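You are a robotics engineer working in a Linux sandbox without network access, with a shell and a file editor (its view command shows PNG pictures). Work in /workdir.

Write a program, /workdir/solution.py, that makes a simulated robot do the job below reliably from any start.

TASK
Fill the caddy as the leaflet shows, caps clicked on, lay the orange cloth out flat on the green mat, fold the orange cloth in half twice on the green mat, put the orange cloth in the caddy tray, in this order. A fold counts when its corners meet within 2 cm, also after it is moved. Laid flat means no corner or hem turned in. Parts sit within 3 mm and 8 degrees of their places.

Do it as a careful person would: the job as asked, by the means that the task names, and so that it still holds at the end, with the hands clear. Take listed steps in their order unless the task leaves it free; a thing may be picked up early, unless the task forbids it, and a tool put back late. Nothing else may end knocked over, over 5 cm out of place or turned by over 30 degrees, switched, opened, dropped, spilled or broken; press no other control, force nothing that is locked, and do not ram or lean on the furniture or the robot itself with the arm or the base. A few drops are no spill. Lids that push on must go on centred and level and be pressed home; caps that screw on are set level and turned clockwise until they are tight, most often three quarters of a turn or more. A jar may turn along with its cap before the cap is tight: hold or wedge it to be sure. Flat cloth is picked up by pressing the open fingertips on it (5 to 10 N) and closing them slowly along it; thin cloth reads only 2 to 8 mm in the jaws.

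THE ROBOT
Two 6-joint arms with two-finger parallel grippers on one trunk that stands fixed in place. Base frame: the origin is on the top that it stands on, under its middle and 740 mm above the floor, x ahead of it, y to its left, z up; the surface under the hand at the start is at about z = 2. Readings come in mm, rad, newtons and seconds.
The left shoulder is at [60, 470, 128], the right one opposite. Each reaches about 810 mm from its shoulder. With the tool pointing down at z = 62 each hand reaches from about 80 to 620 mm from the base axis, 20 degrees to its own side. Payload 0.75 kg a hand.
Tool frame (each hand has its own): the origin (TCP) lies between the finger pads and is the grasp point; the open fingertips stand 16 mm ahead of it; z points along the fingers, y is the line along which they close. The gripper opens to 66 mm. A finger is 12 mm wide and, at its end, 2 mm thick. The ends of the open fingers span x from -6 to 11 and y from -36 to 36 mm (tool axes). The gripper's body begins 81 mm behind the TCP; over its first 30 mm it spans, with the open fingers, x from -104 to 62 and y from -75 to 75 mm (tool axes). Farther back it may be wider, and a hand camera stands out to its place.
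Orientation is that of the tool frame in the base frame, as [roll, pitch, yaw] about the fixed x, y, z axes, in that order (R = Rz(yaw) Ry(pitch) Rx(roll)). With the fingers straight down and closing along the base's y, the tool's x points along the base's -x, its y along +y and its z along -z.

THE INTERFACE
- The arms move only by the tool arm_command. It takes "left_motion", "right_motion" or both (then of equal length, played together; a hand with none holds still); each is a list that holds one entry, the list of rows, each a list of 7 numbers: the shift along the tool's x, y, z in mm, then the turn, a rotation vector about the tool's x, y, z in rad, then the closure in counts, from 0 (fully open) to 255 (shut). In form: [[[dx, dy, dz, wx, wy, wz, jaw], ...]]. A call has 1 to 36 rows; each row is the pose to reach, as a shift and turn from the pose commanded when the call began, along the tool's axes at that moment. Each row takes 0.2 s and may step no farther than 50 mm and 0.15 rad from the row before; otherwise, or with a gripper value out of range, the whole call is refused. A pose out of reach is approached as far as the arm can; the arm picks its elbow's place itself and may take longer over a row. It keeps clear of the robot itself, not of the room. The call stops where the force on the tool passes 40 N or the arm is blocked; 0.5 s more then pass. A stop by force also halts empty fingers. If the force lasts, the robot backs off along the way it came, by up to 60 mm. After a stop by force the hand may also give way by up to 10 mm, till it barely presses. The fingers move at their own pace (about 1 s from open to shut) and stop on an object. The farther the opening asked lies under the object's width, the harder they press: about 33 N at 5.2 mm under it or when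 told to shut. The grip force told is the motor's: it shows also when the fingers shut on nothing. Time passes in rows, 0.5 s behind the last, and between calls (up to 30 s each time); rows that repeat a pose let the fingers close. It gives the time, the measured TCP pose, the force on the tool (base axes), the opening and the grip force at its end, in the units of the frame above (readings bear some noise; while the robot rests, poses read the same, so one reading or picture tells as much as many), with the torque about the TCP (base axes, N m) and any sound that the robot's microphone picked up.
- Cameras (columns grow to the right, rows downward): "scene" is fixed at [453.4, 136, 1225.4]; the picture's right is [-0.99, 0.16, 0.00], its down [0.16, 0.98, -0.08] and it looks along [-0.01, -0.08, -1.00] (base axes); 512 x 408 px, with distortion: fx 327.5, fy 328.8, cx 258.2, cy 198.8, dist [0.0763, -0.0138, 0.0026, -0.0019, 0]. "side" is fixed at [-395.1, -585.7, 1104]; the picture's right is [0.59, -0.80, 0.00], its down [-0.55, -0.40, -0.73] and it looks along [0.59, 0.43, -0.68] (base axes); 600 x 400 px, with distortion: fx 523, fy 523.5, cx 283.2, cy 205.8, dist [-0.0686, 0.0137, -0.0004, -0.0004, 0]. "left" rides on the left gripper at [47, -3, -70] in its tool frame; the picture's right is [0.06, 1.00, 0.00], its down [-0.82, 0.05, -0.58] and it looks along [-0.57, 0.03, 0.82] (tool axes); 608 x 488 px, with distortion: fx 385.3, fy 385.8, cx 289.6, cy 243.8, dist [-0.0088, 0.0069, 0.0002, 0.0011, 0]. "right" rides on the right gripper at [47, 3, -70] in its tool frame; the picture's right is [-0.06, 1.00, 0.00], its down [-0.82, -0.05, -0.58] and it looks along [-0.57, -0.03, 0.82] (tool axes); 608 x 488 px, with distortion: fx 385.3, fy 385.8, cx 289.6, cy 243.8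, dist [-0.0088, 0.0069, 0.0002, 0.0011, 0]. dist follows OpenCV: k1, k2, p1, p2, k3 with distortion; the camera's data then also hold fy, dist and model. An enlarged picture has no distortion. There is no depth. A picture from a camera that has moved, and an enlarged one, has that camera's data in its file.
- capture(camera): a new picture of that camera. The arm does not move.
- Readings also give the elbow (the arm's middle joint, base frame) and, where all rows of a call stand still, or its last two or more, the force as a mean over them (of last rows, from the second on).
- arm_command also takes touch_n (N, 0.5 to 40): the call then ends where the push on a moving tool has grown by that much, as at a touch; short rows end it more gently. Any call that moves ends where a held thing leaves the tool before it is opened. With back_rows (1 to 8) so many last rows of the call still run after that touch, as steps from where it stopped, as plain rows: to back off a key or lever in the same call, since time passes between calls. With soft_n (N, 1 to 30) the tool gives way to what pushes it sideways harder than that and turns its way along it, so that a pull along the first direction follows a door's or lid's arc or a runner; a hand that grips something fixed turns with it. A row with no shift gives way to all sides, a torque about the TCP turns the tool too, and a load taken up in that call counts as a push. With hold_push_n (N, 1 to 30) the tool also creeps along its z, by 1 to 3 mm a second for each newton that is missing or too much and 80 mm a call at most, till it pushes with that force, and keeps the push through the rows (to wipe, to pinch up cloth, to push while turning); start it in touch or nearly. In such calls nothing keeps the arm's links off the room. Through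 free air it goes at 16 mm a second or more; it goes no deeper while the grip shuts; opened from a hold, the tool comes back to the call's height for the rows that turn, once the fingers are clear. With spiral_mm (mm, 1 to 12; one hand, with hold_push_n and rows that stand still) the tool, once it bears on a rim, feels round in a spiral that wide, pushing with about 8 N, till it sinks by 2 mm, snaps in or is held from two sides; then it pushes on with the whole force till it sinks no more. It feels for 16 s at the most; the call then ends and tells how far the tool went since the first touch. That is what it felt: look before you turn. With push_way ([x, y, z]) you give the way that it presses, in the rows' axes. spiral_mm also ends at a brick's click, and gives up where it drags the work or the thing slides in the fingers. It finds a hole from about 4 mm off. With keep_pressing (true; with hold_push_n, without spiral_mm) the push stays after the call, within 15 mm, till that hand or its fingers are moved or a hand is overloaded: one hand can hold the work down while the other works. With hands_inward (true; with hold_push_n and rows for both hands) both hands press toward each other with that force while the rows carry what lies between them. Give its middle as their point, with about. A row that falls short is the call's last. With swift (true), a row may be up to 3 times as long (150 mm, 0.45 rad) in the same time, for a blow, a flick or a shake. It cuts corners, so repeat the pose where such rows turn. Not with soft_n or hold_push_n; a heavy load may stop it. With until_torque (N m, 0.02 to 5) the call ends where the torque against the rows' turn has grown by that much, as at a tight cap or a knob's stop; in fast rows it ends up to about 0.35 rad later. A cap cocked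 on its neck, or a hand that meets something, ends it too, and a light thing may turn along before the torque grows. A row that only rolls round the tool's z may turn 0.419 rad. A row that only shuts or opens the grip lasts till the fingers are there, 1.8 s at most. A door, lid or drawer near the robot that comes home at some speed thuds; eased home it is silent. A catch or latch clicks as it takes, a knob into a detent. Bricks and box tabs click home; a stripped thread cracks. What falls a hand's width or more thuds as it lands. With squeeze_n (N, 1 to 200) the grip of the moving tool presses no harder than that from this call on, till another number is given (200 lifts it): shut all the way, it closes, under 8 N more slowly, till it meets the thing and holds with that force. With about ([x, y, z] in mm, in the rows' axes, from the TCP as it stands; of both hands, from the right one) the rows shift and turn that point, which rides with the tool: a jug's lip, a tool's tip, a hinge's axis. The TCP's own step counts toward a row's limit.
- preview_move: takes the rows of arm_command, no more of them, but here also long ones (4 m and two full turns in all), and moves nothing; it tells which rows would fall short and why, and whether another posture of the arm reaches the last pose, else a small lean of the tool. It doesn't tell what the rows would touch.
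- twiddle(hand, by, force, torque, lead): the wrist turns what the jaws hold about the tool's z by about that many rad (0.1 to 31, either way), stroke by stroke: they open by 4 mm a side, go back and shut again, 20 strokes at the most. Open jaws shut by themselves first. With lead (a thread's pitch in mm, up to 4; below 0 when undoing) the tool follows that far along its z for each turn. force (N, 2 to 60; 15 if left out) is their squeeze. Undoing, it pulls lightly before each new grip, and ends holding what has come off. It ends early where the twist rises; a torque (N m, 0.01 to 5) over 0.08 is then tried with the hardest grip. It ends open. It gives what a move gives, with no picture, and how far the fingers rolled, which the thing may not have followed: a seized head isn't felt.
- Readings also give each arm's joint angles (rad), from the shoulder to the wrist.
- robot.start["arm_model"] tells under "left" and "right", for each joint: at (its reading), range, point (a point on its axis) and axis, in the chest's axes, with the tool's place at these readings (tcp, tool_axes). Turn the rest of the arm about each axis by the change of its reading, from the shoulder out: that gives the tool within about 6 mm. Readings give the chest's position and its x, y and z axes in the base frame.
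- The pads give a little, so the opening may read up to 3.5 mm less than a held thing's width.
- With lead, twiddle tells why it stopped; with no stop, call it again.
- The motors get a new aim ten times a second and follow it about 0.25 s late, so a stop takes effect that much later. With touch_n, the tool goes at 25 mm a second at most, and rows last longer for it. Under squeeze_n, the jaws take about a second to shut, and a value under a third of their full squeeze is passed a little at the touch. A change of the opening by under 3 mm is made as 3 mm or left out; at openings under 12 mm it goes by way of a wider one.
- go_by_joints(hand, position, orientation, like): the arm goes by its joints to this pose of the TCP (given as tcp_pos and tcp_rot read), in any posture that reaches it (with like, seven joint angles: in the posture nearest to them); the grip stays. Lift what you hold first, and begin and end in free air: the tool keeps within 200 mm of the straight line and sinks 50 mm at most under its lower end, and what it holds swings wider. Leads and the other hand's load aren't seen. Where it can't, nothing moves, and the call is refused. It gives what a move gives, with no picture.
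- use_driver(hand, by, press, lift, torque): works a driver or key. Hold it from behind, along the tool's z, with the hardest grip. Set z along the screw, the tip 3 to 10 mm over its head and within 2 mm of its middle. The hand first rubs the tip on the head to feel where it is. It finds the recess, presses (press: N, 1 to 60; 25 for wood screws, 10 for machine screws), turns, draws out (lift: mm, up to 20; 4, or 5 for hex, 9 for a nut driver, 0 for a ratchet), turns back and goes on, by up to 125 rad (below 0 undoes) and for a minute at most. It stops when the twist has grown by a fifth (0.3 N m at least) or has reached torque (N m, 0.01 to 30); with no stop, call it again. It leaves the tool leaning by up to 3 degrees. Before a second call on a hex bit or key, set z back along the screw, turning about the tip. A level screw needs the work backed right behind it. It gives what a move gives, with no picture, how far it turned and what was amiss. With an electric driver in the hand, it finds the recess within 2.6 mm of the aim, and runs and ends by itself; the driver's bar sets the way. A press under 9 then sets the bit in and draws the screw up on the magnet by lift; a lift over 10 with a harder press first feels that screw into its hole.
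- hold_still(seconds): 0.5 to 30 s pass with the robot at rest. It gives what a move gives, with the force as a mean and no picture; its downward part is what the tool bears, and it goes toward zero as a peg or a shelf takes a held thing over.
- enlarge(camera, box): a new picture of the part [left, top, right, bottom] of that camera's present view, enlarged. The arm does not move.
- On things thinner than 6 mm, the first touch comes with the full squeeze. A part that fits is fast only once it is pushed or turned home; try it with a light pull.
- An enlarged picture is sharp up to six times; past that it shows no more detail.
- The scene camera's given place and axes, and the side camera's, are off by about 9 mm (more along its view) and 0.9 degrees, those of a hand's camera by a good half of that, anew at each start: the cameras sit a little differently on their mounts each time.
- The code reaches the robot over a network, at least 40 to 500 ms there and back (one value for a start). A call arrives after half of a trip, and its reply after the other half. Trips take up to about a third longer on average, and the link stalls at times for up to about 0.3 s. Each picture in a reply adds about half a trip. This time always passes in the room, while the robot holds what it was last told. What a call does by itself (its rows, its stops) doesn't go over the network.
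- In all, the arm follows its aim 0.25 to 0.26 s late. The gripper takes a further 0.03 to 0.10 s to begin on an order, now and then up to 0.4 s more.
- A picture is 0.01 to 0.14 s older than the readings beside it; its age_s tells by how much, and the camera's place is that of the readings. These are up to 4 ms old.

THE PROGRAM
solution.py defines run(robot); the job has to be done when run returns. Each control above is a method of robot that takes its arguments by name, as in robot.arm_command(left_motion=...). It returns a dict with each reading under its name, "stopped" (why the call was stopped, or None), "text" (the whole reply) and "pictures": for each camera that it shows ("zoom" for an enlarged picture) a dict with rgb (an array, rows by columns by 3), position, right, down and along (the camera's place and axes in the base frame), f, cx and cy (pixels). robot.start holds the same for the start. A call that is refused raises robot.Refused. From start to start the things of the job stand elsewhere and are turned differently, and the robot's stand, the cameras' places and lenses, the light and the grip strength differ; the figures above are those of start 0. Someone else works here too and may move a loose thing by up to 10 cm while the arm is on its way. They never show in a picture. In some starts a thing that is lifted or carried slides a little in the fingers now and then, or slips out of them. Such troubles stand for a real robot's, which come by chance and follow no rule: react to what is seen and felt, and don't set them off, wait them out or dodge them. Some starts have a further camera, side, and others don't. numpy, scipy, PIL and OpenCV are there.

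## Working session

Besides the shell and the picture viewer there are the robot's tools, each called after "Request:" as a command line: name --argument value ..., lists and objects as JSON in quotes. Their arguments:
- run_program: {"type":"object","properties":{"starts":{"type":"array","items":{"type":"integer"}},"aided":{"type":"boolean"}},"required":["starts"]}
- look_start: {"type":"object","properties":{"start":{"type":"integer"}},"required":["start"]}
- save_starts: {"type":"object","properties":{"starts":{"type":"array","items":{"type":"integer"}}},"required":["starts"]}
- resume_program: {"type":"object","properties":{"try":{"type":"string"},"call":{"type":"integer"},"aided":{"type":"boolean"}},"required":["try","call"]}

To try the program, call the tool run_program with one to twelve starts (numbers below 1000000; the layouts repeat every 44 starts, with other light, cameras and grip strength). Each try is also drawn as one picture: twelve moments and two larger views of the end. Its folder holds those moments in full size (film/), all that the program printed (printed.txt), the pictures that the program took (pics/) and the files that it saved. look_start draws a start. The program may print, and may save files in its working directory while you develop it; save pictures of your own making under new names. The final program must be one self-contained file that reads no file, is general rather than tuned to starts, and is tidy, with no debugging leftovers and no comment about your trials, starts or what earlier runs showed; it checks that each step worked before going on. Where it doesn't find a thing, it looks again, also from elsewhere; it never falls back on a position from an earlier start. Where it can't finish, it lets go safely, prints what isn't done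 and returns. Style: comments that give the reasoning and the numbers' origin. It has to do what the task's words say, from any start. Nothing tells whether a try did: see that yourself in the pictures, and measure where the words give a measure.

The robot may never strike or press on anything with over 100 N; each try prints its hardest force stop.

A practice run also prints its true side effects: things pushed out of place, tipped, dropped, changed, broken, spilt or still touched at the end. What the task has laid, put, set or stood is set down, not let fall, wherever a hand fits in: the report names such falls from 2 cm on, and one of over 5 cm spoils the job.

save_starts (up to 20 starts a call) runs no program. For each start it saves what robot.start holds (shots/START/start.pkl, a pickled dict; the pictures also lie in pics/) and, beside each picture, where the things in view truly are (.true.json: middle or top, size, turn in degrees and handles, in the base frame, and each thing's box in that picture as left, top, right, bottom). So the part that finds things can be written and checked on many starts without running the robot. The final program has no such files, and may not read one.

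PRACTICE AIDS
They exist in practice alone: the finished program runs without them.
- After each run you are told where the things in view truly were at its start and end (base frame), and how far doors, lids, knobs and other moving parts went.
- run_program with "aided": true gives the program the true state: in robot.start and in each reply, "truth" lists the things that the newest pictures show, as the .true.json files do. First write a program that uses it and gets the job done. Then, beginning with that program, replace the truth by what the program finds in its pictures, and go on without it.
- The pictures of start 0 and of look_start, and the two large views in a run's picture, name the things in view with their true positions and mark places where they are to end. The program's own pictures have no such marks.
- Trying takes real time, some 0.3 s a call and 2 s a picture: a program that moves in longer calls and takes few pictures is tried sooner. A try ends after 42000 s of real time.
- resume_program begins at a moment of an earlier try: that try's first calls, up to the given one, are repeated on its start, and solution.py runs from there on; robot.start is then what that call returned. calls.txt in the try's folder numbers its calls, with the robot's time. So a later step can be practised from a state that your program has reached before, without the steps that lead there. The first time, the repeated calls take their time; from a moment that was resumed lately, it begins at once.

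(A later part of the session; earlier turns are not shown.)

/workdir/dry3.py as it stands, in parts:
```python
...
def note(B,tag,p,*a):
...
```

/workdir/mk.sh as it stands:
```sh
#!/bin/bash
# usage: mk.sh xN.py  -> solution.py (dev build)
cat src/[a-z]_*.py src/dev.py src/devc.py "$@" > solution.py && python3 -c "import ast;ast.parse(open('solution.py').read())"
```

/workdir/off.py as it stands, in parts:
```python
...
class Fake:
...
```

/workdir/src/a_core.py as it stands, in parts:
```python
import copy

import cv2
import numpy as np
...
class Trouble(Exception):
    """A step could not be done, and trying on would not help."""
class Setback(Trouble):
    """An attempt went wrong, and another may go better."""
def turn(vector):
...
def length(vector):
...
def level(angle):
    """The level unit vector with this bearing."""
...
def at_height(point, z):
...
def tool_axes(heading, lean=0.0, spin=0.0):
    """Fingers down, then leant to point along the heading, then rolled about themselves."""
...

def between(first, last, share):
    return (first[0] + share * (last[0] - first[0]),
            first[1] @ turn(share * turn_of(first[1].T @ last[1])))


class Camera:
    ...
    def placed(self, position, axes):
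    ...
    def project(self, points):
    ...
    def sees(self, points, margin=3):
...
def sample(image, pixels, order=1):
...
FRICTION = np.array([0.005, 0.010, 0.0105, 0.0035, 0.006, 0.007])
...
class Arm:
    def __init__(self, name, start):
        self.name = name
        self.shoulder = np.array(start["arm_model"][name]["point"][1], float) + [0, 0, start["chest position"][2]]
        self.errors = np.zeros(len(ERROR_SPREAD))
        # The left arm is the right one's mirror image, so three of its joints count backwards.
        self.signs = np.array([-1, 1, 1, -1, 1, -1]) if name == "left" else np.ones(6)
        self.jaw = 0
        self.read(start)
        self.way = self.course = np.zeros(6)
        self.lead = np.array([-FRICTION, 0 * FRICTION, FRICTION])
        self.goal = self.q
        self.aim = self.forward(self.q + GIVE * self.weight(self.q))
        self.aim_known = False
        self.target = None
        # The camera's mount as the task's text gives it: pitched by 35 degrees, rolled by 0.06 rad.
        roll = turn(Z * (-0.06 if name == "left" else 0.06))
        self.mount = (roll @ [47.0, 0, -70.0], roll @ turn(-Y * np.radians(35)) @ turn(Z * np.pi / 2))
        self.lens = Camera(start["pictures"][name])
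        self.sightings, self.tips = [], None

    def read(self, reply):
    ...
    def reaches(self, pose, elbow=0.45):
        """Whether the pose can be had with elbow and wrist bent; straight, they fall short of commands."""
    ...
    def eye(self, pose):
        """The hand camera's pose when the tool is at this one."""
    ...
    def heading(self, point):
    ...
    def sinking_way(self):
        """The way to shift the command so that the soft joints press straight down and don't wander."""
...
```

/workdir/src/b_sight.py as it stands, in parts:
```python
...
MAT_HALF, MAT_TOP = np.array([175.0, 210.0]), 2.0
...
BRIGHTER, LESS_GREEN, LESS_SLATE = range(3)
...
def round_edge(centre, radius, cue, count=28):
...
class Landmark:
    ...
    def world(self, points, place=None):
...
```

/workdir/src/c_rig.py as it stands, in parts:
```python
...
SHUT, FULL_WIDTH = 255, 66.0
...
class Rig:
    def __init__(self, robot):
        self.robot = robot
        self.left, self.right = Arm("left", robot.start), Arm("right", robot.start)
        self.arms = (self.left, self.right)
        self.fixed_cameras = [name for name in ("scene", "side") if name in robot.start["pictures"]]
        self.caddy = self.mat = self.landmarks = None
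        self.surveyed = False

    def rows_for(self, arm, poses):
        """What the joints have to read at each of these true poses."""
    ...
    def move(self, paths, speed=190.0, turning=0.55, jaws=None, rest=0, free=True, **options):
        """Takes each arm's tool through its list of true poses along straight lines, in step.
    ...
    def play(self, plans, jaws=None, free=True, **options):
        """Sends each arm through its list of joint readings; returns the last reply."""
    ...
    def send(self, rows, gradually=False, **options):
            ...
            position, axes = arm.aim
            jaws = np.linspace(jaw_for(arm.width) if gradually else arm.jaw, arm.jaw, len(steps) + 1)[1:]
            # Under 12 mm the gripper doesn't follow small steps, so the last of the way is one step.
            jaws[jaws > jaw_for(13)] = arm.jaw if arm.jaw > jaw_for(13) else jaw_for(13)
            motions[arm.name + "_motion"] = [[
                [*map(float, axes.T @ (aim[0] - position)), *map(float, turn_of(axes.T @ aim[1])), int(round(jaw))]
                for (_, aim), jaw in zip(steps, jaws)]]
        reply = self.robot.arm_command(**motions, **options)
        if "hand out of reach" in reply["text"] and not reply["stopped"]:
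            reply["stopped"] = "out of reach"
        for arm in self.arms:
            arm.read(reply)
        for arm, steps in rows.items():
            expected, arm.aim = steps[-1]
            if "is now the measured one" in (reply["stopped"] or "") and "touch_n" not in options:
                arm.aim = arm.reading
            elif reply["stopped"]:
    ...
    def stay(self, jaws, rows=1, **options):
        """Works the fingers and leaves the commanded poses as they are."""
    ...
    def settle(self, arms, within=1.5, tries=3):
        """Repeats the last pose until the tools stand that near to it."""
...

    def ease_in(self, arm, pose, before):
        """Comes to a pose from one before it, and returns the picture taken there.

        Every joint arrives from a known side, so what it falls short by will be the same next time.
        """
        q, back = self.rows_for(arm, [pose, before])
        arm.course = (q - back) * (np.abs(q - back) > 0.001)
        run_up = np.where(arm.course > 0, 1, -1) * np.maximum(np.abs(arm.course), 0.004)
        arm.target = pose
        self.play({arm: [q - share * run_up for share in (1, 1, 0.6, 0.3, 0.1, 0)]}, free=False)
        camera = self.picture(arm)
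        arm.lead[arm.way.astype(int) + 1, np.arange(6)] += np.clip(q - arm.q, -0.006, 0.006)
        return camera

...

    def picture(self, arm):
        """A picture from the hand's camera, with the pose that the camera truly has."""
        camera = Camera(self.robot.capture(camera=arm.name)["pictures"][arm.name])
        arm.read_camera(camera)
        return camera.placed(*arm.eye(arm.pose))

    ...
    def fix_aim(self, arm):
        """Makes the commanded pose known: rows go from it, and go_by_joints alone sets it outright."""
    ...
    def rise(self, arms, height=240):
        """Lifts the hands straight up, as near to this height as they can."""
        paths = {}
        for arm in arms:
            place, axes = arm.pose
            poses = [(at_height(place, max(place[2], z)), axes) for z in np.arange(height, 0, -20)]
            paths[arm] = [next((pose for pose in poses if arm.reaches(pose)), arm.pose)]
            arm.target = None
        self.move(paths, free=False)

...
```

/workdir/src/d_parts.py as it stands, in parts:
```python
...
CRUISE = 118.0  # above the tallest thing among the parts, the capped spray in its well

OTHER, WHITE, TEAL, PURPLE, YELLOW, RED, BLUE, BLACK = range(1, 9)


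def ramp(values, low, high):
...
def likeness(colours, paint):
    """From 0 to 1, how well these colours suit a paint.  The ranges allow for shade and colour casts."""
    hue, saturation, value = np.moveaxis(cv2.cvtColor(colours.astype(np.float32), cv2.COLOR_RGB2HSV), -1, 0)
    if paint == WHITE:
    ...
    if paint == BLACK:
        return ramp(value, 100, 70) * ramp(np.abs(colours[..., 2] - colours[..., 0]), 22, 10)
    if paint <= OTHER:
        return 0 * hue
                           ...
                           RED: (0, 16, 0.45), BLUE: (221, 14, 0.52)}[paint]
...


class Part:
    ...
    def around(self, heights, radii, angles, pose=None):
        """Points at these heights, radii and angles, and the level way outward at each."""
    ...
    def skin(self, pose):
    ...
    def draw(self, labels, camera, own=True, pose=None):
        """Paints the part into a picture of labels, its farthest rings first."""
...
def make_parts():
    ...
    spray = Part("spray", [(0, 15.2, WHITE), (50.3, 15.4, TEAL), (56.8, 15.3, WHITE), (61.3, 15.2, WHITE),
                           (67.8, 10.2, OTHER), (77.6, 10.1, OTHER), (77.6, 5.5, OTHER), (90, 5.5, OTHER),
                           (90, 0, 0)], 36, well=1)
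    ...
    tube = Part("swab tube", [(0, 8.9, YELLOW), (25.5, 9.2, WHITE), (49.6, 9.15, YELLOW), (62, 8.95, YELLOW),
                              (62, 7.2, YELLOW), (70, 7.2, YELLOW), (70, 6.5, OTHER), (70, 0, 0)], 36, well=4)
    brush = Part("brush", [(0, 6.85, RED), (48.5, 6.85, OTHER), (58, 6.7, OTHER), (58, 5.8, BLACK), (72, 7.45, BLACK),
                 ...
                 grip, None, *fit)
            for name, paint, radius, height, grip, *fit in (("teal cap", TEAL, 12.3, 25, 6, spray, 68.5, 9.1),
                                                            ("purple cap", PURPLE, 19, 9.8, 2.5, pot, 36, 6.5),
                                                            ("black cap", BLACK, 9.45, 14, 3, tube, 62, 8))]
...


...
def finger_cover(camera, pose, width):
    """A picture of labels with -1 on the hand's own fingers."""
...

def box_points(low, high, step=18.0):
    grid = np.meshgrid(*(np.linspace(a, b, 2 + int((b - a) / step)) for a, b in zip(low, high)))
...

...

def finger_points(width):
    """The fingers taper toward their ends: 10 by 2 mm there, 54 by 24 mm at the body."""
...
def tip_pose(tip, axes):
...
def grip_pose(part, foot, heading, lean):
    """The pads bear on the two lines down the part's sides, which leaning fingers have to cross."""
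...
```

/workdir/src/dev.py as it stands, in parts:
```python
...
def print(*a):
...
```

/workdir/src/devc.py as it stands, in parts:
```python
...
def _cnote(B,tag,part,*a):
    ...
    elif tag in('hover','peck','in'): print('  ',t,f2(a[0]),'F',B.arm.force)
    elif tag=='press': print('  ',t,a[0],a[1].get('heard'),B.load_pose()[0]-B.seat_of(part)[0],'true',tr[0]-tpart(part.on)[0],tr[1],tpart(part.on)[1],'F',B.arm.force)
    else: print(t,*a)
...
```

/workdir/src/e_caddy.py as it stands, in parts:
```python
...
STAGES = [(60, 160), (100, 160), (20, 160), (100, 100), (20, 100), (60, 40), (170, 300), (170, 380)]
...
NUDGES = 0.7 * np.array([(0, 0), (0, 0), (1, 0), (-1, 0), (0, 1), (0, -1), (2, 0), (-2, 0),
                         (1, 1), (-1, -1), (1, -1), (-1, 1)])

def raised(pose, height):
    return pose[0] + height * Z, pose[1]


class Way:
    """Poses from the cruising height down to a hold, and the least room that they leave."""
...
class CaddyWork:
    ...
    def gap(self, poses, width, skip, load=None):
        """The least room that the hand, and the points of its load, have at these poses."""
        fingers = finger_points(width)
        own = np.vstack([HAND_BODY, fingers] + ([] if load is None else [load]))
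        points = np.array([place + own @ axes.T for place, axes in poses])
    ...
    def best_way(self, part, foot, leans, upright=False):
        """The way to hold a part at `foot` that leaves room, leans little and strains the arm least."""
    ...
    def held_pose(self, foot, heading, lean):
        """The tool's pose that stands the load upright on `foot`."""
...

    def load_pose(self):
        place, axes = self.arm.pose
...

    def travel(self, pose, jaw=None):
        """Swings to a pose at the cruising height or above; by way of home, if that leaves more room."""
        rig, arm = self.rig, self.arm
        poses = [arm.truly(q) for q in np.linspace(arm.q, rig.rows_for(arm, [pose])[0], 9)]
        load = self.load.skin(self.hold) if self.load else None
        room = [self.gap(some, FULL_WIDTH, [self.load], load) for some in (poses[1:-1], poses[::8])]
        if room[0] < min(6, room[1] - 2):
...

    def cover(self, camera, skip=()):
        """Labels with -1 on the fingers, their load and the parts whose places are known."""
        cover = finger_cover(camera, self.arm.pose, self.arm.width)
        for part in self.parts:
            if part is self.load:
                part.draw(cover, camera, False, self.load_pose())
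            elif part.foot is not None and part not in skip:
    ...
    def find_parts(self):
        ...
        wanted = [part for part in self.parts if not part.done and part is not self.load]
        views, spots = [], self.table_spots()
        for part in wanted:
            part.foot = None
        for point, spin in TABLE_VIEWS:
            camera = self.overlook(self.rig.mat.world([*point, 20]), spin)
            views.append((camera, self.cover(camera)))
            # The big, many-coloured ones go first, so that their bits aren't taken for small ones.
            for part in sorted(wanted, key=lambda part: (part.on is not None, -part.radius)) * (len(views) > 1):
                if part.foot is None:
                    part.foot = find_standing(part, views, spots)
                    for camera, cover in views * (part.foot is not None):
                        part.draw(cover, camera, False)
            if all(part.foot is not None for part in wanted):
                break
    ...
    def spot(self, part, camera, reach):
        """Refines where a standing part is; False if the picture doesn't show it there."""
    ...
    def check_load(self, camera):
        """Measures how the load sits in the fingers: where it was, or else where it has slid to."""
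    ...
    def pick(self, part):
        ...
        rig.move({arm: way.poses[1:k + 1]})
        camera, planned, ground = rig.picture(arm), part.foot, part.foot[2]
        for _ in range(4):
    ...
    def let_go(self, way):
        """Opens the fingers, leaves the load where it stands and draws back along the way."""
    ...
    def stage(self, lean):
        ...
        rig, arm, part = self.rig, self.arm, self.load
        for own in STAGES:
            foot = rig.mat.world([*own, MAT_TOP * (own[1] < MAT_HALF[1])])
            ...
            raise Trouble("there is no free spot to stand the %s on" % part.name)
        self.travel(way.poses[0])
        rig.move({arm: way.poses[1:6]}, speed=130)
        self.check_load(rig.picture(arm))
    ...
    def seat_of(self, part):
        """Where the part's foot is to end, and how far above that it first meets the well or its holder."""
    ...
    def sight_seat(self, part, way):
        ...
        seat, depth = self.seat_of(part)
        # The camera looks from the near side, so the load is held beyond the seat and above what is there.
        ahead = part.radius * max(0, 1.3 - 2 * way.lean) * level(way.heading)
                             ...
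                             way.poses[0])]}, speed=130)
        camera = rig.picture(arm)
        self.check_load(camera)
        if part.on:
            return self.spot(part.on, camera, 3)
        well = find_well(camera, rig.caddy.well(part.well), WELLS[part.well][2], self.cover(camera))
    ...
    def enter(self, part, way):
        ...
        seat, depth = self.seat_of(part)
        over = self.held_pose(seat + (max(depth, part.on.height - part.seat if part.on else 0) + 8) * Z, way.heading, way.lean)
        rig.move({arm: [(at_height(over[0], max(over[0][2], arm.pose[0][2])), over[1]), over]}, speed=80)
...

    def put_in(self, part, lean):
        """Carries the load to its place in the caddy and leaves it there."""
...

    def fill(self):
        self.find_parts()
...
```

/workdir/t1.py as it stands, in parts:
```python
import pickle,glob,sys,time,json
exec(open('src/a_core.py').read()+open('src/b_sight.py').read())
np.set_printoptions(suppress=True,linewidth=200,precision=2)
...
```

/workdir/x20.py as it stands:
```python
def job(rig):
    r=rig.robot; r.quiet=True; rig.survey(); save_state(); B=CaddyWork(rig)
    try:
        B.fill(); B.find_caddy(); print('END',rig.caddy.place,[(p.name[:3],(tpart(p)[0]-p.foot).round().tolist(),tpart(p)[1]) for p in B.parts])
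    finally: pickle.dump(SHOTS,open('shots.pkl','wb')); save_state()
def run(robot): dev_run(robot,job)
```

View /workdir/v/m.png

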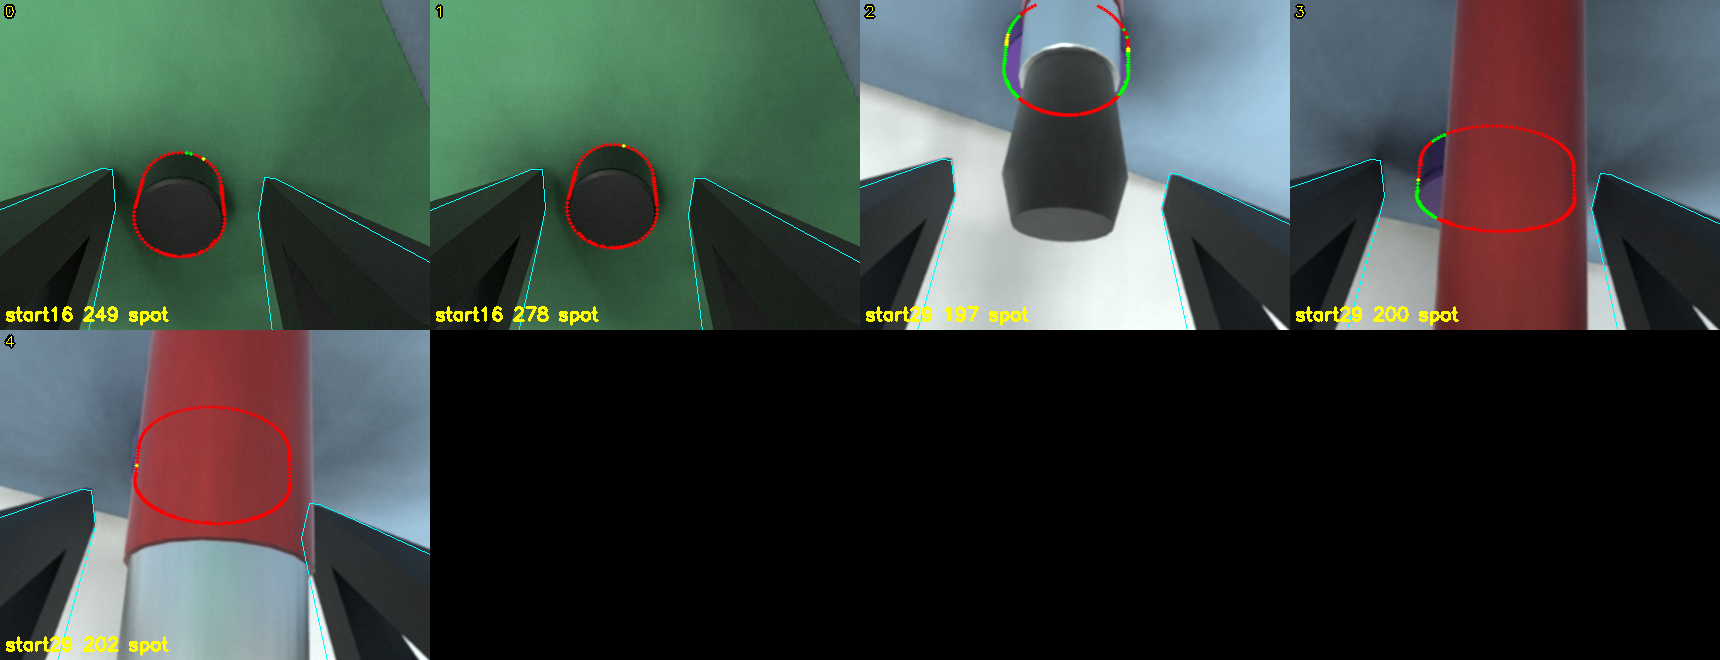

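```bash
cd /workdir && python3 - <<'E'
from off import *
F=Fake('runs/032_start0')
for n in (174,176,177):
    l=F.log[n-1]; print(n,{k:(np.array(v[0])[[0,-1]].round(2).tolist() if 'motion' in k else v) for k,v in l['kw'].items()}); print('   ',[x for x in l['text'].split('\n') if not x.startswith(('right','chest','left_t','left_e','left_f','truth')) or 'tcp_pos' in x and 'left' in x][:9])
E
grep -c "out of reach" runs/032_*/out.txt
```

```text
174 {'left_motion': [[0.27, 0.05, 1.59, -0.0, 0.0, -0.0, 255.0], [1.14, 0.21, 6.38, -0.0, 0.0, -0.0, 255.0]]}
    ['time_s: 219.2', 'left_tcp_pos: [438.0, 345.7, 98.5]', 'left_wrist_force: [-0.5, 0.5, 1.7]', 'left_width: 23.0', 'left_joint angles: [0.309, 0.122, 0.0, 1.869, 0.023, 1.011, 0.021]', "left joints allow a turn about the tool's z of: [2.967, -2.967]"]
176 {'left_motion': [[0.0, 0.0, 0.0, 0.0, 0.0, 0.0, 255.0], [0.0, 0.0, 0.0, 0.0, 0.0, 0.0, 255.0]], 'hold_push_n': 18, 'push_way': [0.6384571845976181, 0.037769679890358884, 0.7687300402070045]}
    ['time_s: 221.8', 'left_tcp_pos: [436.1, 346.5, 95.2]', 'left_wrist_force: [4.0, -1.4, 22.0]', 'left_mean force: [3.04, -0.95, 15.65]', 'left_width: 23.0', 'left_joint angles: [0.307, 0.089, 0.0, 1.932, 0.023, 0.922, 0.017]', "left joints allow a turn about the tool's z of: [2.967, -2.967]", 'heard: snap']
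177 {'left_motion': [[0.0, 0.0, 0.0, 0.0, 0.0, 0.0, 114.0], [0.0, 0.0, 0.0, 0.0, 0.0, 0.0, 114.0]]}
    ['time_s: 223.7', 'left_tcp_pos: [436.5, 347.5, 96.0]', 'left_wrist_force: [1.8, -0.2, -0.3]', 'left_mean force: [0.04, 0.61, -0.17]', 'left_width: 36.2', 'left_joint angles: [0.309, 0.089, 0.0, 1.93, 0.016, 0.925, 0.017]', "left hand out of reach, approached as far as the arm can: row 1 (row 1: the arm can't take that pose from this posture; short by 0.0 mm and 0.07 rad)", "left joints allow a turn about the tool's z of: [2.967, -2.967]"]
runs/032_start0/out.txt:1
runs/032_start16/out.txt:0
runs/032_start29/out.txt:0
runs/032_start4/out.txt:0
```

```bash
cd /workdir && python3 - <<'E'
import re
def sub(f,a,b,c=1):
    s=open(f).read(); assert a in s,(f,a); open(f,'w').write(s.replace(a,b,c))
def cut(f,a,b,new):
    s=open(f).read(); i=s.index(a); j=s.index(b,i); open(f,'w').write(s[:i]+new+s[j:])
open('ed.py','w').write('''def sub(f,a,b,c=1):
    f='/workdir/src/'+f; s=open(f).read(); assert a in s,(f,a); open(f,'w').write(s.replace(a,b,c))
def cut(f,a,b,new):
    f='/workdir/src/'+f; s=open(f).read(); i=s.index(a); j=s.index(b,i) if b else len(s); open(f,'w').write(s[:i]+new+s[j:])
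''')
from ed import *
sub('d_parts.py',"OTHER, WHITE, TEAL, PURPLE, YELLOW, RED, BLUE, BLACK = range(1, 9)","OTHER, WHITE, TEAL, PURPLE, YELLOW, RED, BLUE, BLACK = range(1, 9)\nUNSURE = -1  # glossy or mottled: no edge is looked for there")
sub('d_parts.py',"ramp(np.abs(colours[..., 2] - colours[..., 0]), 22, 10)","ramp(np.ptp(colours, axis=-1), 20, 9)")
sub('d_parts.py',"(67.8, 10.2, OTHER), (77.6, 10.1, OTHER), (77.6, 5.5, OTHER), (90, 5.5, OTHER)","(67.8, 10.2, UNSURE), (77.6, 10.1, UNSURE), (77.6, 6, UNSURE), (90, 6, UNSURE)")
sub('d_parts.py',"(70, 6.5, OTHER)","(70, 6.5, UNSURE)")
sub('d_parts.py',"spray, 68.5, 9.1)","spray, 68.5, 11)"); sub('d_parts.py',"pot, 36, 6.5)","pot, 36, 5.5)")
cut('d_parts.py',"def box_points","def finger_points",'''def box_points(low, high, step):
    grid = np.meshgrid(*(np.linspace(a, b, 2 + int((b - a) / step)) for a, b in zip(low, high)))
    points = np.stack(grid, -1).reshape(-1, 3)
    return points[np.any((points == low) | (points == high), 1)]


# The gripper's rails, its marker cube and its wrist by the task's text, and its camera.  The points
# lie closer than the brush is thick.  Nothing else may stand between the camera and the fingertips.
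HAND_BODY = np.vstack([box_points((-35, -75, -111), (35, 75, -81), 13), box_points((-104, -35, -135), (-35, 35, -81), 13),
                       box_points((-40, -40, -200), (40, 40, -111), 30),
                       [(x, y, z) for x, z in ((38, -76), (47, -70), (56, -64), (64, -58), (72, -77), (62, -111))
                        for y in range(-22, 23, 11)]])
LINE_OF_SIGHT = np.linspace((47, 0, -70), (20, 0, -5), 7)


''')
sub('e_caddy.py',"own = np.vstack([HAND_BODY, fingers] + ([] if load is None else [load]))","own = np.vstack([HAND_BODY, fingers, LINE_OF_SIGHT] + ([] if load is None else [load]))")
cut('c_rig.py',"    def ease_in","    def picture",'''    def ease_in(self, arm, pose):
        """Comes down on a pose from 20 mm above it, and returns the picture taken there.

        Every joint gets a run-up well beyond its friction, always from the same side.  So the tool
        ends within about 0.3 mm of where it did the time before.
        """
        q, above = self.rows_for(arm, [pose, raised(pose, 20)])
        run_up = np.where(q - above > 0.002, 1, -1) * np.maximum(np.abs(q - above), 0.012 + FRICTION)
        arm.target = pose
        self.play({arm: [q - share * run_up for share in (0.6, 1, 1, 0.75, 0.5, 0.25, 0)]}, free=False)
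        return self.picture(arm)

    def ease_on(self, arm, depth):
        """Goes straight down from where the tool is.  Joints that would barely move are left stuck."""
        change = self.rows_for(arm, [raised(arm.pose, -depth)])[0] - arm.q
        shares = np.linspace(0, 1, 4 + int(depth / 6))[1:]
        self.play({arm: [arm.goal + share * change * (np.abs(change) > 0.0015) for share in shares]}, free=False)
        arm.target = None

''')
sub('a_core.py',"self.way = self.course = np.zeros(6)","self.way = np.zeros(6)")
sub('a_core.py',"def between(first",'''def raised(pose, height):
    return pose[0] + height * Z, pose[1]


def between(first''')
cut('e_caddy.py',"def raised","class Way","")
sub('c_rig.py','''        if "hand out of reach" in reply["text"] and not reply["stopped"]:''','''        self.heard.append(str(reply.get("heard", "")))
        if "hand out of reach" in reply["text"] and not reply["stopped"] and any(
                np.abs(motion)[..., :6].max() > 1e-6 for motion in motions.values()):''')
sub('c_rig.py',"        self.surveyed = False\n","        self.surveyed, self.heard = False, []\n")
cut('e_caddy.py',"        camera, planned, ground = ","        place, axes = arm.pose\n        self.hold = ((part",'''        planned, ground = part.foot, part.foot[2]
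        for _ in range(4):
            if not self.spot(part, rig.picture(arm), 4) or length(part.foot - planned) > 12:
                rig.move({arm: way.poses[k::-1]})
                part.foot = None
                raise Setback("the %s is not where it was" % part.name)
            part.foot[2] = ground + np.clip(part.foot[2] - ground, -1.5, 1.5)
            poses = [(place + part.foot - planned, axes) for place, axes in way.poses]
            if k == 6 and length(arm.pose[0] - poses[6][0]) < 2:
                break
            rig.move({arm: poses[min(k + 1, 5):6] + [raised(poses[6], 2)]}, speed=100)
            rig.move({arm: poses[6:]}, free=False)
            k = 6
''')
cut('e_caddy.py',"        for own in STAGES:","        self.travel(way.poses[0])\n        rig.move({arm: way.poses[1:6]}",'''        spots = []
        for own in STAGES:
            foot = rig.mat.world([*own, MAT_TOP * (own[1] < MAT_HALF[1])])
            way = self.best_way(part, foot, [lean])
            if way:
                room = self.gap([grip_pose(part, foot, arm.heading(foot), 0)], part.opening, [])
                spots.append((min(way.gap, room, 6), foot, way))
                if spots[-1][0] == 6:
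                    break
        if not spots:
            raise Trouble("there is no free spot to stand the %s on" % part.name)
        _, foot, way = max(spots, key=lambda spot: spot[0])
''')
cut('e_caddy.py',"        # The camera looks from the near side","        camera = rig.picture(arm)\n        self.check_load(camera)",'''        marks = (part.on.around(np.array([[0.5], [0.75]]) * part.on.height, part.on.radius, np.arange(0, 6.2, 0.4))[0].reshape(-1, 3)
                 if part.on else round_edge(seat + depth * Z, part.radius + 3, BRIGHTER)[:, :3])
        top, best = seat + (max(depth, part.on.height - part.seat if part.on else 0) + 12) * Z, (-np.inf, way.poses[0])
        for offset in itertools.product((-20, 0, 20), (-48, -32, -16, 0, 16, 32, 48), (0, 20, 50)):
            pose = self.held_pose(top + turn(Z * way.heading) @ offset, way.heading, way.lean)
            camera = arm.lens.placed(*arm.eye(pose))
            clear = sample(self.cover(camera, [part.on], pose), camera.project(marks), 0) == 0
            worth = (camera.sees(marks, 8) & clear).mean() - length(offset) / 200
            if worth > best[0] and arm.reaches(pose) and self.gap([pose], arm.width, [], part.skin(self.hold)) > 6:
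                best = (worth, pose)
        pose = best[1]
        rig.move({arm: [(at_height(pose[0], max(pose[0][2], arm.pose[0][2])), pose[1]), pose]}, speed=130)
''')
sub('a_core.py',"import copy\n","import copy\nimport itertools\n")
cut('e_caddy.py',"    def load_pose","    def travel",'''    def load_pose(self, pose=None):
        place, axes = pose or self.arm.pose
        return place + axes @ self.hold[0], axes @ self.hold[1]

''')
sub('e_caddy.py',"def cover(self, camera, skip=()):","def cover(self, camera, skip=(), pose=None):")
sub('e_caddy.py',"finger_cover(camera, self.arm.pose, self.arm.width)","finger_cover(camera, pose or self.arm.pose, self.arm.width)")
sub('e_caddy.py',"part.draw(cover, camera, False, self.load_pose())","part.draw(cover, camera, False, self.load_pose(pose))")
cut('e_caddy.py',"        over = self.held_pose(seat + (max","    def put_in",'''        over = self.held_pose(seat + (depth + 24) * Z, way.heading, way.lean)
        height = max(over[0][2], arm.pose[0][2])
        rig.move({arm: [(at_height(arm.pose[0], height), over[1]), (at_height(over[0], height), over[1]), over]}, speed=120)
        bias, gain = np.zeros(3), 0.9
        for along, across in NUDGES:
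            mouth = seat + depth * Z + along * level(way.heading) + across * level(way.heading + np.pi / 2)
            for _ in range(4):
                self.check_load(rig.ease_in(arm, self.held_pose(mouth + 3.5 * Z - bias, way.heading, way.lean)))
                miss = self.load_pose()[0] - mouth - 3.5 * Z
                bias, gain = bias + gain * miss, 0.5
                self.note("hover", part, self.load_pose()[0] - mouth)
                if length(miss[:2]) < 0.45:
                    break
            # The soft joints keep the push to some 10 N if the load lands on the rim.
            rig.ease_on(arm, np.clip(3.5 + miss[2], 0, 8) + 4.5)
            rig.picture(arm)
            self.note("peck", part, self.load_pose()[0] - mouth)
            if self.load_pose()[0][2] < mouth[2] - 2.5:
                return True
        return False

    def press_home(self, part):
        """Presses on the cap with the shut fingertips, till it is heard to snap on."""
        rig, arm = self.rig, self.arm
        top = part.foot + part.height * Z
        pose = tip_pose(top, tool_axes(arm.heading(top)))
        rig.move({arm: [(at_height(pose[0], arm.pose[0][2]), pose[1])]}, jaws={arm: SHUT})
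        rig.move({arm: [raised(pose, 20), raised(pose, 7)]}, speed=100)
        rig.settle([arm], 1.2, 2)
        for force in (20, 30, 30):
            reply = rig.stay({arm: SHUT}, rows=8, hold_push_n=force, push_way=(arm.sinking_way() @ arm.aim[1]).tolist())
            self.note("press", part, force, reply, arm.pose[0] - pose[0])
            if "snap" in rig.heard[-1]:
                break
        rig.move({arm: [raised(arm.pose, 20), tip_pose(at_height(top, CRUISE + 15), pose[1])]}, speed=130, free=False)
        rig.fix_aim(arm)

''')
cut('e_caddy.py',"        if part.on:\n            self.press_home","    def fill",'''        rig.ease_on(arm, max(1, self.load_pose()[0][2] - seat[2] + 2.5))
        self.note("in", part, self.load_pose()[0] - seat)
        self.let_go(way)
        part.foot, part.done = seat, True
        rig.caddy.empty.discard(part.well)
        if part.on and not any("snap" in sound for sound in rig.heard):
            self.press_home(part)

''')
sub('e_caddy.py','''        rig, arm = self.rig, self.arm
        for _ in range(3):
            way = self.best_way(part, self.seat_of''','''        rig, arm = self.rig, self.arm
        rig.heard.clear()
        for _ in range(3):
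            way = self.best_way(part, self.seat_of''')
sub('devc.py',"a[1].get('heard'),B.load_pose()[0]-B.seat_of(part)[0],","a[1].get('heard'),a[2],")
E
./mk.sh x20.py; python3 dry3.py all q 2>&1 > /tmp/d3.txt; grep -E "WARN|setback|Trouble|Error|/[0-4][ >]" /tmp/d3.txt | cut -c1-170; tail -n 2 /tmp/d3.txt; python3 ps.py | head -6 | cut -c1-200
```

```text
WARN left [300. 745. 198.] elbow 1.61 pitch 1.50 step 1.17
WARN left [436. 347.  80.] elbow 1.75 pitch 1.13 step 1.16
WARN left [300. 745. 198.] elbow 1.61 pitch 1.50 step 1.17
WARN left [437. 347.  80.] elbow 1.75 pitch 1.13 step 1.16
WARN left [300. 745. 198.] elbow 1.61 pitch 1.50 step 1.17
WARN left [435. 347.  80.] elbow 1.76 pitch 1.13 step 1.16
WARN left [300. 745. 198.] elbow 1.61 pitch 1.50 step 1.17
WARN left [436. 348.  80.] elbow 1.75 pitch 1.13 step 1.16
WARN left [300. 745. 198.] elbow 1.61 pitch 1.50 step 1.17
WARN left [436. 346.  80.] elbow 1.75 pitch 1.13 step 1.16
WARN left [300. 745. 198.] elbow 1.61 pitch 1.50 step 1.17
WARN left [437. 347.  80.] elbow 1.75 pitch 1.13 step 1.16
WARN left [300. 745. 198.] elbow 1.61 pitch 1.50 step 1.17
WARN left [435. 348.  80.] elbow 1.76 pitch 1.13 step 1.16
WARN left [300. 745. 198.] elbow 1.61 pitch 1.50 step 1.17
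WARN left [437. 348.  80.] elbow 1.75 pitch 1.13 step 1.16
WARN left [300. 745. 198.] elbow 1.61 pitch 1.50 step 1.17
WARN left [435. 347.  80.] elbow 1.76 pitch 1.13 step 1.16
WARN left [300. 745. 198.] elbow 1.61 pitch 1.50 step 1.17
WARN left [436. 346.  80.] elbow 1.75 pitch 1.13 step 1.16
WARN left [300. 745. 198.] elbow 1.61 pitch 1.50 step 1.17
WARN left [435. 348.  80.] elbow 1.76 pitch 1.13 step 1.16
WARN left [300. 745. 198.] elbow 1.61 pitch 1.50 step 1.17
WARN left [300. 745. 198.] elbow 1.61 pitch 1.50 step 1.17
WARN left [436. 347.  80.] elbow 1.75 pitch 1.13 step 1.16
WARN left [300. 745. 198.] elbow 1.61 pitch 1.50 step 1.17
WARN left [437. 347.  80.] elbow 1.75 pitch 1.13 step 1.16
WARN left [300. 745. 198.] elbow 1.61 pitch 1.50 step 1.17
WARN left [435. 347.  80.] elbow 1.76 pitch 1.13 step 1.16
WARN left [300. 745. 198.] elbow 1.61 pitch 1.50 step 1.17
WARN left [436. 348.  80.] elbow 1.75 pitch 1.13 step 1.16
WARN left [300. 745. 198.] elbow 1.61 pitch 1.50 step 1.17
WARN left [436. 346.  80.] elbow 1.75 pitch 1.13 step 1.16
WARN left [300. 745. 198.] elbow 1.61 pitch 1.50 step 1.17
WARN left [437. 347.  80.] elbow 1.75 pitch 1.13 step 1.16
WARN left [300. 745. 198.] elbow 1.61 pitch 1.50 step 1.17
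WARN left [435. 348.  80.] elbow 1.76 pitch 1.13 step 1.16
WARN left [300. 745. 198.] elbow 1.61 pitch 1.50 step 1.17
WARN left [437. 348.  80.] elbow 1.75 pitch 1.13 step 1.16
WARN left [300. 745. 198.] elbow 1.61 pitch 1.50 step 1.17
WARN left [435. 347.  80.] elbow 1.76 pitch 1.13 step 1.16
WARN left [300. 745. 198.] elbow 1.61 pitch 1.50 step 1.17
WARN left [436. 346.  80.] elbow 1.75 pitch 1.13 step 1.16
WARN left [300. 745. 198.] elbow 1.61 pitch 1.50 step 1.17
WARN left [435. 348.  80.] elbow 1.76 pitch 1.13 step 1.16
WARN left [300. 745. 198.] elbow 1.61 pitch 1.50 step 1.17
WARN left [300. 745. 198.] elbow 1.61 pitch 1.50 step 1.17
WARN left [436. 347.  80.] elbow 1.75 pitch 1.13 step 1.16
WARN left [300. 745. 198.] elbow 1.61 pitch 1.50 step 1.17
WARN left [437. 347.  80.] elbow 1.75 pitch 1.13 step 1.16
WARN left [300. 745. 198.] elbow 1.61 pitch 1.50 step 1.17
WARN left [435. 347.  80.] elbow 1.76 pitch 1.13 step 1.16
WARN left [300. 745. 198.] elbow 1.61 pitch 1.50 step 1.17
WARN left [436. 348.  80.] elbow 1.75 pitch 1.13 step 1.16
WARN left [300. 745. 198.] elbow 1.61 pitch 1.50 step 1.17
WARN left [436. 346.  80.] elbow 1.75 pitch 1.13 step 1.16
WARN left [300. 745. 198.] elbow 1.61 pitch 1.50 step 1.17
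WARN left [437. 347.  80.] elbow 1.75 pitch 1.13 step 1.16
WARN left [300. 745. 198.] elbow 1.61 pitch 1.50 step 1.17
WARN left [435. 348.  80.] elbow 1.76 pitch 1.13 step 1.16
WARN left [300. 745. 198.] elbow 1.61 pitch 1.50 step 1.17
WARN left [437. 348.  80.] elbow 1.75 pitch 1.13 step 1.16
WARN left [300. 745. 198.] elbow 1.61 pitch 1.50 step 1.17
WARN left [435. 347.  80.] elbow 1.76 pitch 1.13 step 1.16
WARN left [300. 745. 198.] elbow 1.61 pitch 1.50 step 1.17
WARN left [436. 346.  80.] elbow 1.75 pitch 1.13 step 1.16
WARN left [300. 745. 198.] elbow 1.61 pitch 1.50 step 1.17
WARN left [435. 348.  80.] elbow 1.76 pitch 1.13 step 1.16
WARN left [300. 745. 198.] elbow 1.61 pitch 1.50 step 1.17
setback spray the spray does not go into its place
WARN left [311. 736. 196.] elbow 1.62 pitch 1.50 step 1.13
WARN left [435. 347.  81.] elbow 1.89 pitch 0.94 step 1.12
WARN left [311. 736. 196.] elbow 1.62 pitch 1.50 step 1.13
WARN left [435. 347.  81.] elbow 1.88 pitch 0.94 step 1.12
WARN left [311. 736. 196.] elbow 1.62 pitch 1.50 step 1.13
WARN left [434. 348.  81.] elbow 1.89 pitch 0.94 step 1.12
WARN left [311. 736. 196.] elbow 1.62 pitch 1.50 step 1.13
WARN left [435. 348.  81.] elbow 1.89 pitch 0.94 step 1.12
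WARN left [311. 736. 196.] elbow 1.62 pitch 1.50 step 1.13
WARN left [435. 347.  81.] elbow 1.89 pitch 0.94 step 1.12
WARN left [311. 736. 196.] elbow 1.62 pitch 1.50 step 1.13
WARN left [436. 347.  81.] elbow 1.88 pitch 0.94 step 1.12
WARN left [311. 736. 196.] elbow 1.62 pitch 1.50 step 1.13
WARN left [433. 348.  81.] elbow 1.89 pitch 0.94 step 1.12
WARN left [311. 736. 196.] elbow 1.62 pitch 1.50 step 1.13
WARN left [436. 348.  81.] elbow 1.88 pitch 0.94 step 1.12
WARN left [311. 736. 196.] elbow 1.62 pitch 1.50 step 1.13
WARN left [434. 347.  81.] elbow 1.89 pitch 0.94 step 1.12
WARN left [311. 736. 196.] elbow 1.62 pitch 1.50 step 1.13
WARN left [435. 347.  81.] elbow 1.88 pitch 0.94 step 1.12
WARN left [311. 736. 196.] elbow 1.62 pitch 1.50 step 1.13
WARN left [434. 348.  81.] elbow 1.89 pitch 0.94 step 1.12
WARN left [311. 736. 196.] elbow 1.62 pitch 1.50 step 1.13
WARN left [311. 736. 196.] elbow 1.62 pitch 1.50 step 1.13
WARN left [435. 347.  81.] elbow 1.89 pitch 0.94 step 1.12
WARN left [311. 736. 196.] elbow 1.62 pitch 1.50 step 1.13
WARN left [435. 347.  81.] elbow 1.88 pitch 0.94 step 1.12
WARN left [311. 736. 196.] elbow 1.62 pitch 1.50 step 1.13
WARN left [434. 348.  81.] elbow 1.89 pitch 0.94 step 1.12
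WARN left [311. 736. 196.] elbow 1.62 pitch 1.50 step 1.13
WARN left [435. 348.  81.] elbow 1.89 pitch 0.94 step 1.12
WARN left [311. 736. 196.] elbow 1.62 pitch 1.50 step 1.13
WARN left [435. 347.  81.] elbow 1.89 pitch 0.94 step 1.12
WARN left [311. 736. 196.] elbow 1.62 pitch 1.50 step 1.13
WARN left [436. 347.  81.] elbow 1.88 pitch 0.94 step 1.12
WARN left [311. 736. 196.] elbow 1.62 pitch 1.50 step 1.13
WARN left [433. 348.  81.] elbow 1.89 pitch 0.94 step 1.12
WARN left [311. 736. 196.] elbow 1.62 pitch 1.50 step 1.13
WARN left [436. 348.  81.] elbow 1.88 pitch 0.94 step 1.12
WARN left [311. 736. 196.] elbow 1.62 pitch 1.50 step 1.13
WARN left [434. 347.  81.] elbow 1.89 pitch 0.94 step 1.12
WARN left [311. 736. 196.] elbow 1.62 pitch 1.50 step 1.13
WARN left [435. 347.  81.] elbow 1.88 pitch 0.94 step 1.12
WARN left [311. 736. 196.] elbow 1.62 pitch 1.50 step 1.13
WARN left [434. 348.  81.] elbow 1.89 pitch 0.94 step 1.12
WARN left [311. 736. 196.] elbow 1.62 pitch 1.50 step 1.13
WARN left [311. 736. 196.] elbow 1.62 pitch 1.50 step 1.13
WARN left [435. 347.  81.] elbow 1.89 pitch 0.94 step 1.12
WARN left [311. 736. 196.] elbow 1.62 pitch 1.50 step 1.13
WARN left [435. 347.  81.] elbow 1.88 pitch 0.94 step 1.12
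WARN left [311. 736. 196.] elbow 1.62 pitch 1.50 step 1.13
WARN left [434. 348.  81.] elbow 1.89 pitch 0.94 step 1.12
WARN left [311. 736. 196.] elbow 1.62 pitch 1.50 step 1.13
WARN left [435. 348.  81.] elbow 1.89 pitch 0.94 step 1.12
WARN left [311. 736. 196.] elbow 1.62 pitch 1.50 step 1.13
WARN left [435. 347.  81.] elbow 1.89 pitch 0.94 step 1.12
WARN left [311. 736. 196.] elbow 1.62 pitch 1.50 step 1.13
WARN left [436. 347.  81.] elbow 1.88 pitch 0.94 step 1.12
WARN left [311. 736. 196.] elbow 1.62 pitch 1.50 step 1.13
WARN left [433. 348.  81.] elbow 1.89 pitch 0.94 step 1.12
WARN left [311. 736. 196.] elbow 1.62 pitch 1.50 step 1.13
WARN left [436. 348.  81.] elbow 1.88 pitch 0.94 step 1.12
WARN left [311. 736. 196.] elbow 1.62 pitch 1.50 step 1.13
WARN left [434. 347.  81.] elbow 1.89 pitch 0.94 step 1.12
WARN left [311. 736. 196.] elbow 1.62 pitch 1.50 step 1.13
WARN left [435. 347.  81.] elbow 1.88 pitch 0.94 step 1.12
WARN left [311. 736. 196.] elbow 1.62 pitch 1.50 step 1.13
WARN left [434. 348.  81.] elbow 1.89 pitch 0.94 step 1.12
WARN left [311. 736. 196.] elbow 1.62 pitch 1.50 step 1.13
setback spray the spray does not go into its place
WARN left [311. 741. 264.] elbow 1.37 pitch 1.73 step 1.14
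WARN left [434. 348.  81.] elbow 2.01 pitch 0.74 step 1.13
WARN left [311. 741. 264.] elbow 1.37 pitch 1.73 step 1.14
WARN left [434. 348.  81.] elbow 2.01 pitch 0.74 step 1.13
WARN left [311. 741. 264.] elbow 1.37 pitch 1.73 step 1.14
WARN left [433. 348.  81.] elbow 2.02 pitch 0.74 step 1.13
WARN left [311. 741. 264.] elbow 1.37 pitch 1.73 step 1.14
WARN left [434. 348.  81.] elbow 2.01 pitch 0.74 step 1.13
WARN left [311. 741. 264.] elbow 1.37 pitch 1.73 step 1.14
WARN left [434. 347.  81.] elbow 2.01 pitch 0.74 step 1.13
WARN left [311. 741. 264.] elbow 1.37 pitch 1.73 step 1.14
WARN left [435. 347.  81.] elbow 2.01 pitch 0.74 step 1.13
WARN left [311. 741. 264.] elbow 1.37 pitch 1.73 step 1.14
WARN left [432. 348.  81.] elbow 2.02 pitch 0.74 step 1.13
WARN left [311. 741. 264.] elbow 1.37 pitch 1.73 step 1.14
WARN left [435. 348.  81.] elbow 2.01 pitch 0.74 step 1.13
WARN left [311. 741. 264.] elbow 1.37 pitch 1.73 step 1.14
WARN left [433. 347.  81.] elbow 2.02 pitch 0.74 step 1.13
WARN left [311. 741. 264.] elbow 1.37 pitch 1.73 step 1.14
WARN left [434. 347.  81.] elbow 2.01 pitch 0.74 step 1.13
WARN left [311. 741. 264.] elbow 1.37 pitch 1.73 step 1.14
WARN left [433. 349.  81.] elbow 2.02 pitch 0.74 step 1.13
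WARN left [311. 741. 264.] elbow 1.37 pitch 1.73 step 1.14
WARN left [311. 741. 264.] elbow 1.37 pitch 1.73 step 1.14
WARN left [434. 348.  81.] elbow 2.01 pitch 0.74 step 1.13
WARN left [311. 741. 264.] elbow 1.37 pitch 1.73 step 1.14
WARN left [434. 348.  81.] elbow 2.01 pitch 0.74 step 1.13
WARN left [311. 741. 264.] elbow 1.37 pitch 1.73 step 1.14
WARN left [433. 348.  81.] elbow 2.02 pitch 0.74 step 1.13
WARN left [311. 741. 264.] elbow 1.37 pitch 1.73 step 1.14
WARN left [434. 348.  81.] elbow 2.01 pitch 0.74 step 1.13
WARN left [311. 741. 264.] elbow 1.37 pitch 1.73 step 1.14
WARN left [434. 347.  81.] elbow 2.01 pitch 0.74 step 1.13
WARN left [311. 741. 264.] elbow 1.37 pitch 1.73 step 1.14
WARN left [435. 347.  81.] elbow 2.01 pitch 0.74 step 1.13
WARN left [311. 741. 264.] elbow 1.37 pitch 1.73 step 1.14
WARN left [432. 348.  81.] elbow 2.02 pitch 0.74 step 1.13
WARN left [311. 741. 264.] elbow 1.37 pitch 1.73 step 1.14
WARN left [435. 348.  81.] elbow 2.01 pitch 0.74 step 1.13
WARN left [311. 741. 264.] elbow 1.37 pitch 1.73 step 1.14
WARN left [433. 347.  81.] elbow 2.02 pitch 0.74 step 1.13
WARN left [311. 741. 264.] elbow 1.37 pitch 1.73 step 1.14
WARN left [434. 347.  81.] elbow 2.01 pitch 0.74 step 1.13
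WARN left [311. 741. 264.] elbow 1.37 pitch 1.73 step 1.14
WARN left [433. 349.  81.] elbow 2.02 pitch 0.74 step 1.13
WARN left [311. 741. 264.] elbow 1.37 pitch 1.73 step 1.14
WARN left [311. 741. 264.] elbow 1.37 pitch 1.73 step 1.14
WARN left [434. 348.  81.] elbow 2.01 pitch 0.74 step 1.13
WARN left [311. 741. 264.] elbow 1.37 pitch 1.73 step 1.14
WARN left [434. 348.  81.] elbow 2.01 pitch 0.74 step 1.13
WARN left [311. 741. 264.] elbow 1.37 pitch 1.73 step 1.14
WARN left [433. 348.  81.] elbow 2.02 pitch 0.74 step 1.13
WARN left [311. 741. 264.] elbow 1.37 pitch 1.73 step 1.14
WARN left [434. 348.  81.] elbow 2.01 pitch 0.74 step 1.13
WARN left [311. 741. 264.] elbow 1.37 pitch 1.73 step 1.14
WARN left [434. 347.  81.] elbow 2.01 pitch 0.74 step 1.13
WARN left [311. 741. 264.] elbow 1.37 pitch 1.73 step 1.14
WARN left [435. 347.  81.] elbow 2.01 pitch 0.74 step 1.13
WARN left [311. 741. 264.] elbow 1.37 pitch 1.73 step 1.14
WARN left [432. 348.  81.] elbow 2.02 pitch 0.74 step 1.13
WARN left [311. 741. 264.] elbow 1.37 pitch 1.73 step 1.14
WARN left [435. 348.  81.] elbow 2.01 pitch 0.74 step 1.13
WARN left [311. 741. 264.] elbow 1.37 pitch 1.73 step 1.14
WARN left [433. 347.  81.] elbow 2.02 pitch 0.74 step 1.13
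WARN left [311. 741. 264.] elbow 1.37 pitch 1.73 step 1.14
WARN left [434. 347.  81.] elbow 2.01 pitch 0.74 step 1.13
WARN left [311. 741. 264.] elbow 1.37 pitch 1.73 step 1.14
WARN left [433. 349.  81.] elbow 2.02 pitch 0.74 step 1.13
WARN left [311. 741. 264.] elbow 1.37 pitch 1.73 step 1.14
setback spray the spray does not go into its place
WARN left [295. 755. 254.] elbow 1.41 pitch 1.70 step 1.20
WARN left [433. 348.  81.] elbow 2.06 pitch 0.67 step 1.19
WARN left [295. 755. 254.] elbow 1.41 pitch 1.70 step 1.20
WARN left [434. 348.  81.] elbow 2.05 pitch 0.67 step 1.19
WARN left [295. 755. 254.] elbow 1.41 pitch 1.70 step 1.20
WARN left [433. 348.  81.] elbow 2.06 pitch 0.67 step 1.19
WARN left [295. 755. 254.] elbow 1.41 pitch 1.70 step 1.20
WARN left [434. 349.  81.] elbow 2.06 pitch 0.67 step 1.18
WARN left [295. 755. 254.] elbow 1.41 pitch 1.70 step 1.19
WARN left [433. 347.  81.] elbow 2.06 pitch 0.67 step 1.19
WARN left [295. 755. 254.] elbow 1.41 pitch 1.70 step 1.20
WARN left [435. 347.  81.] elbow 2.05 pitch 0.67 step 1.19
WARN left [295. 755. 254.] elbow 1.41 pitch 1.70 step 1.20
WARN left [432. 348.  81.] elbow 2.06 pitch 0.67 step 1.19
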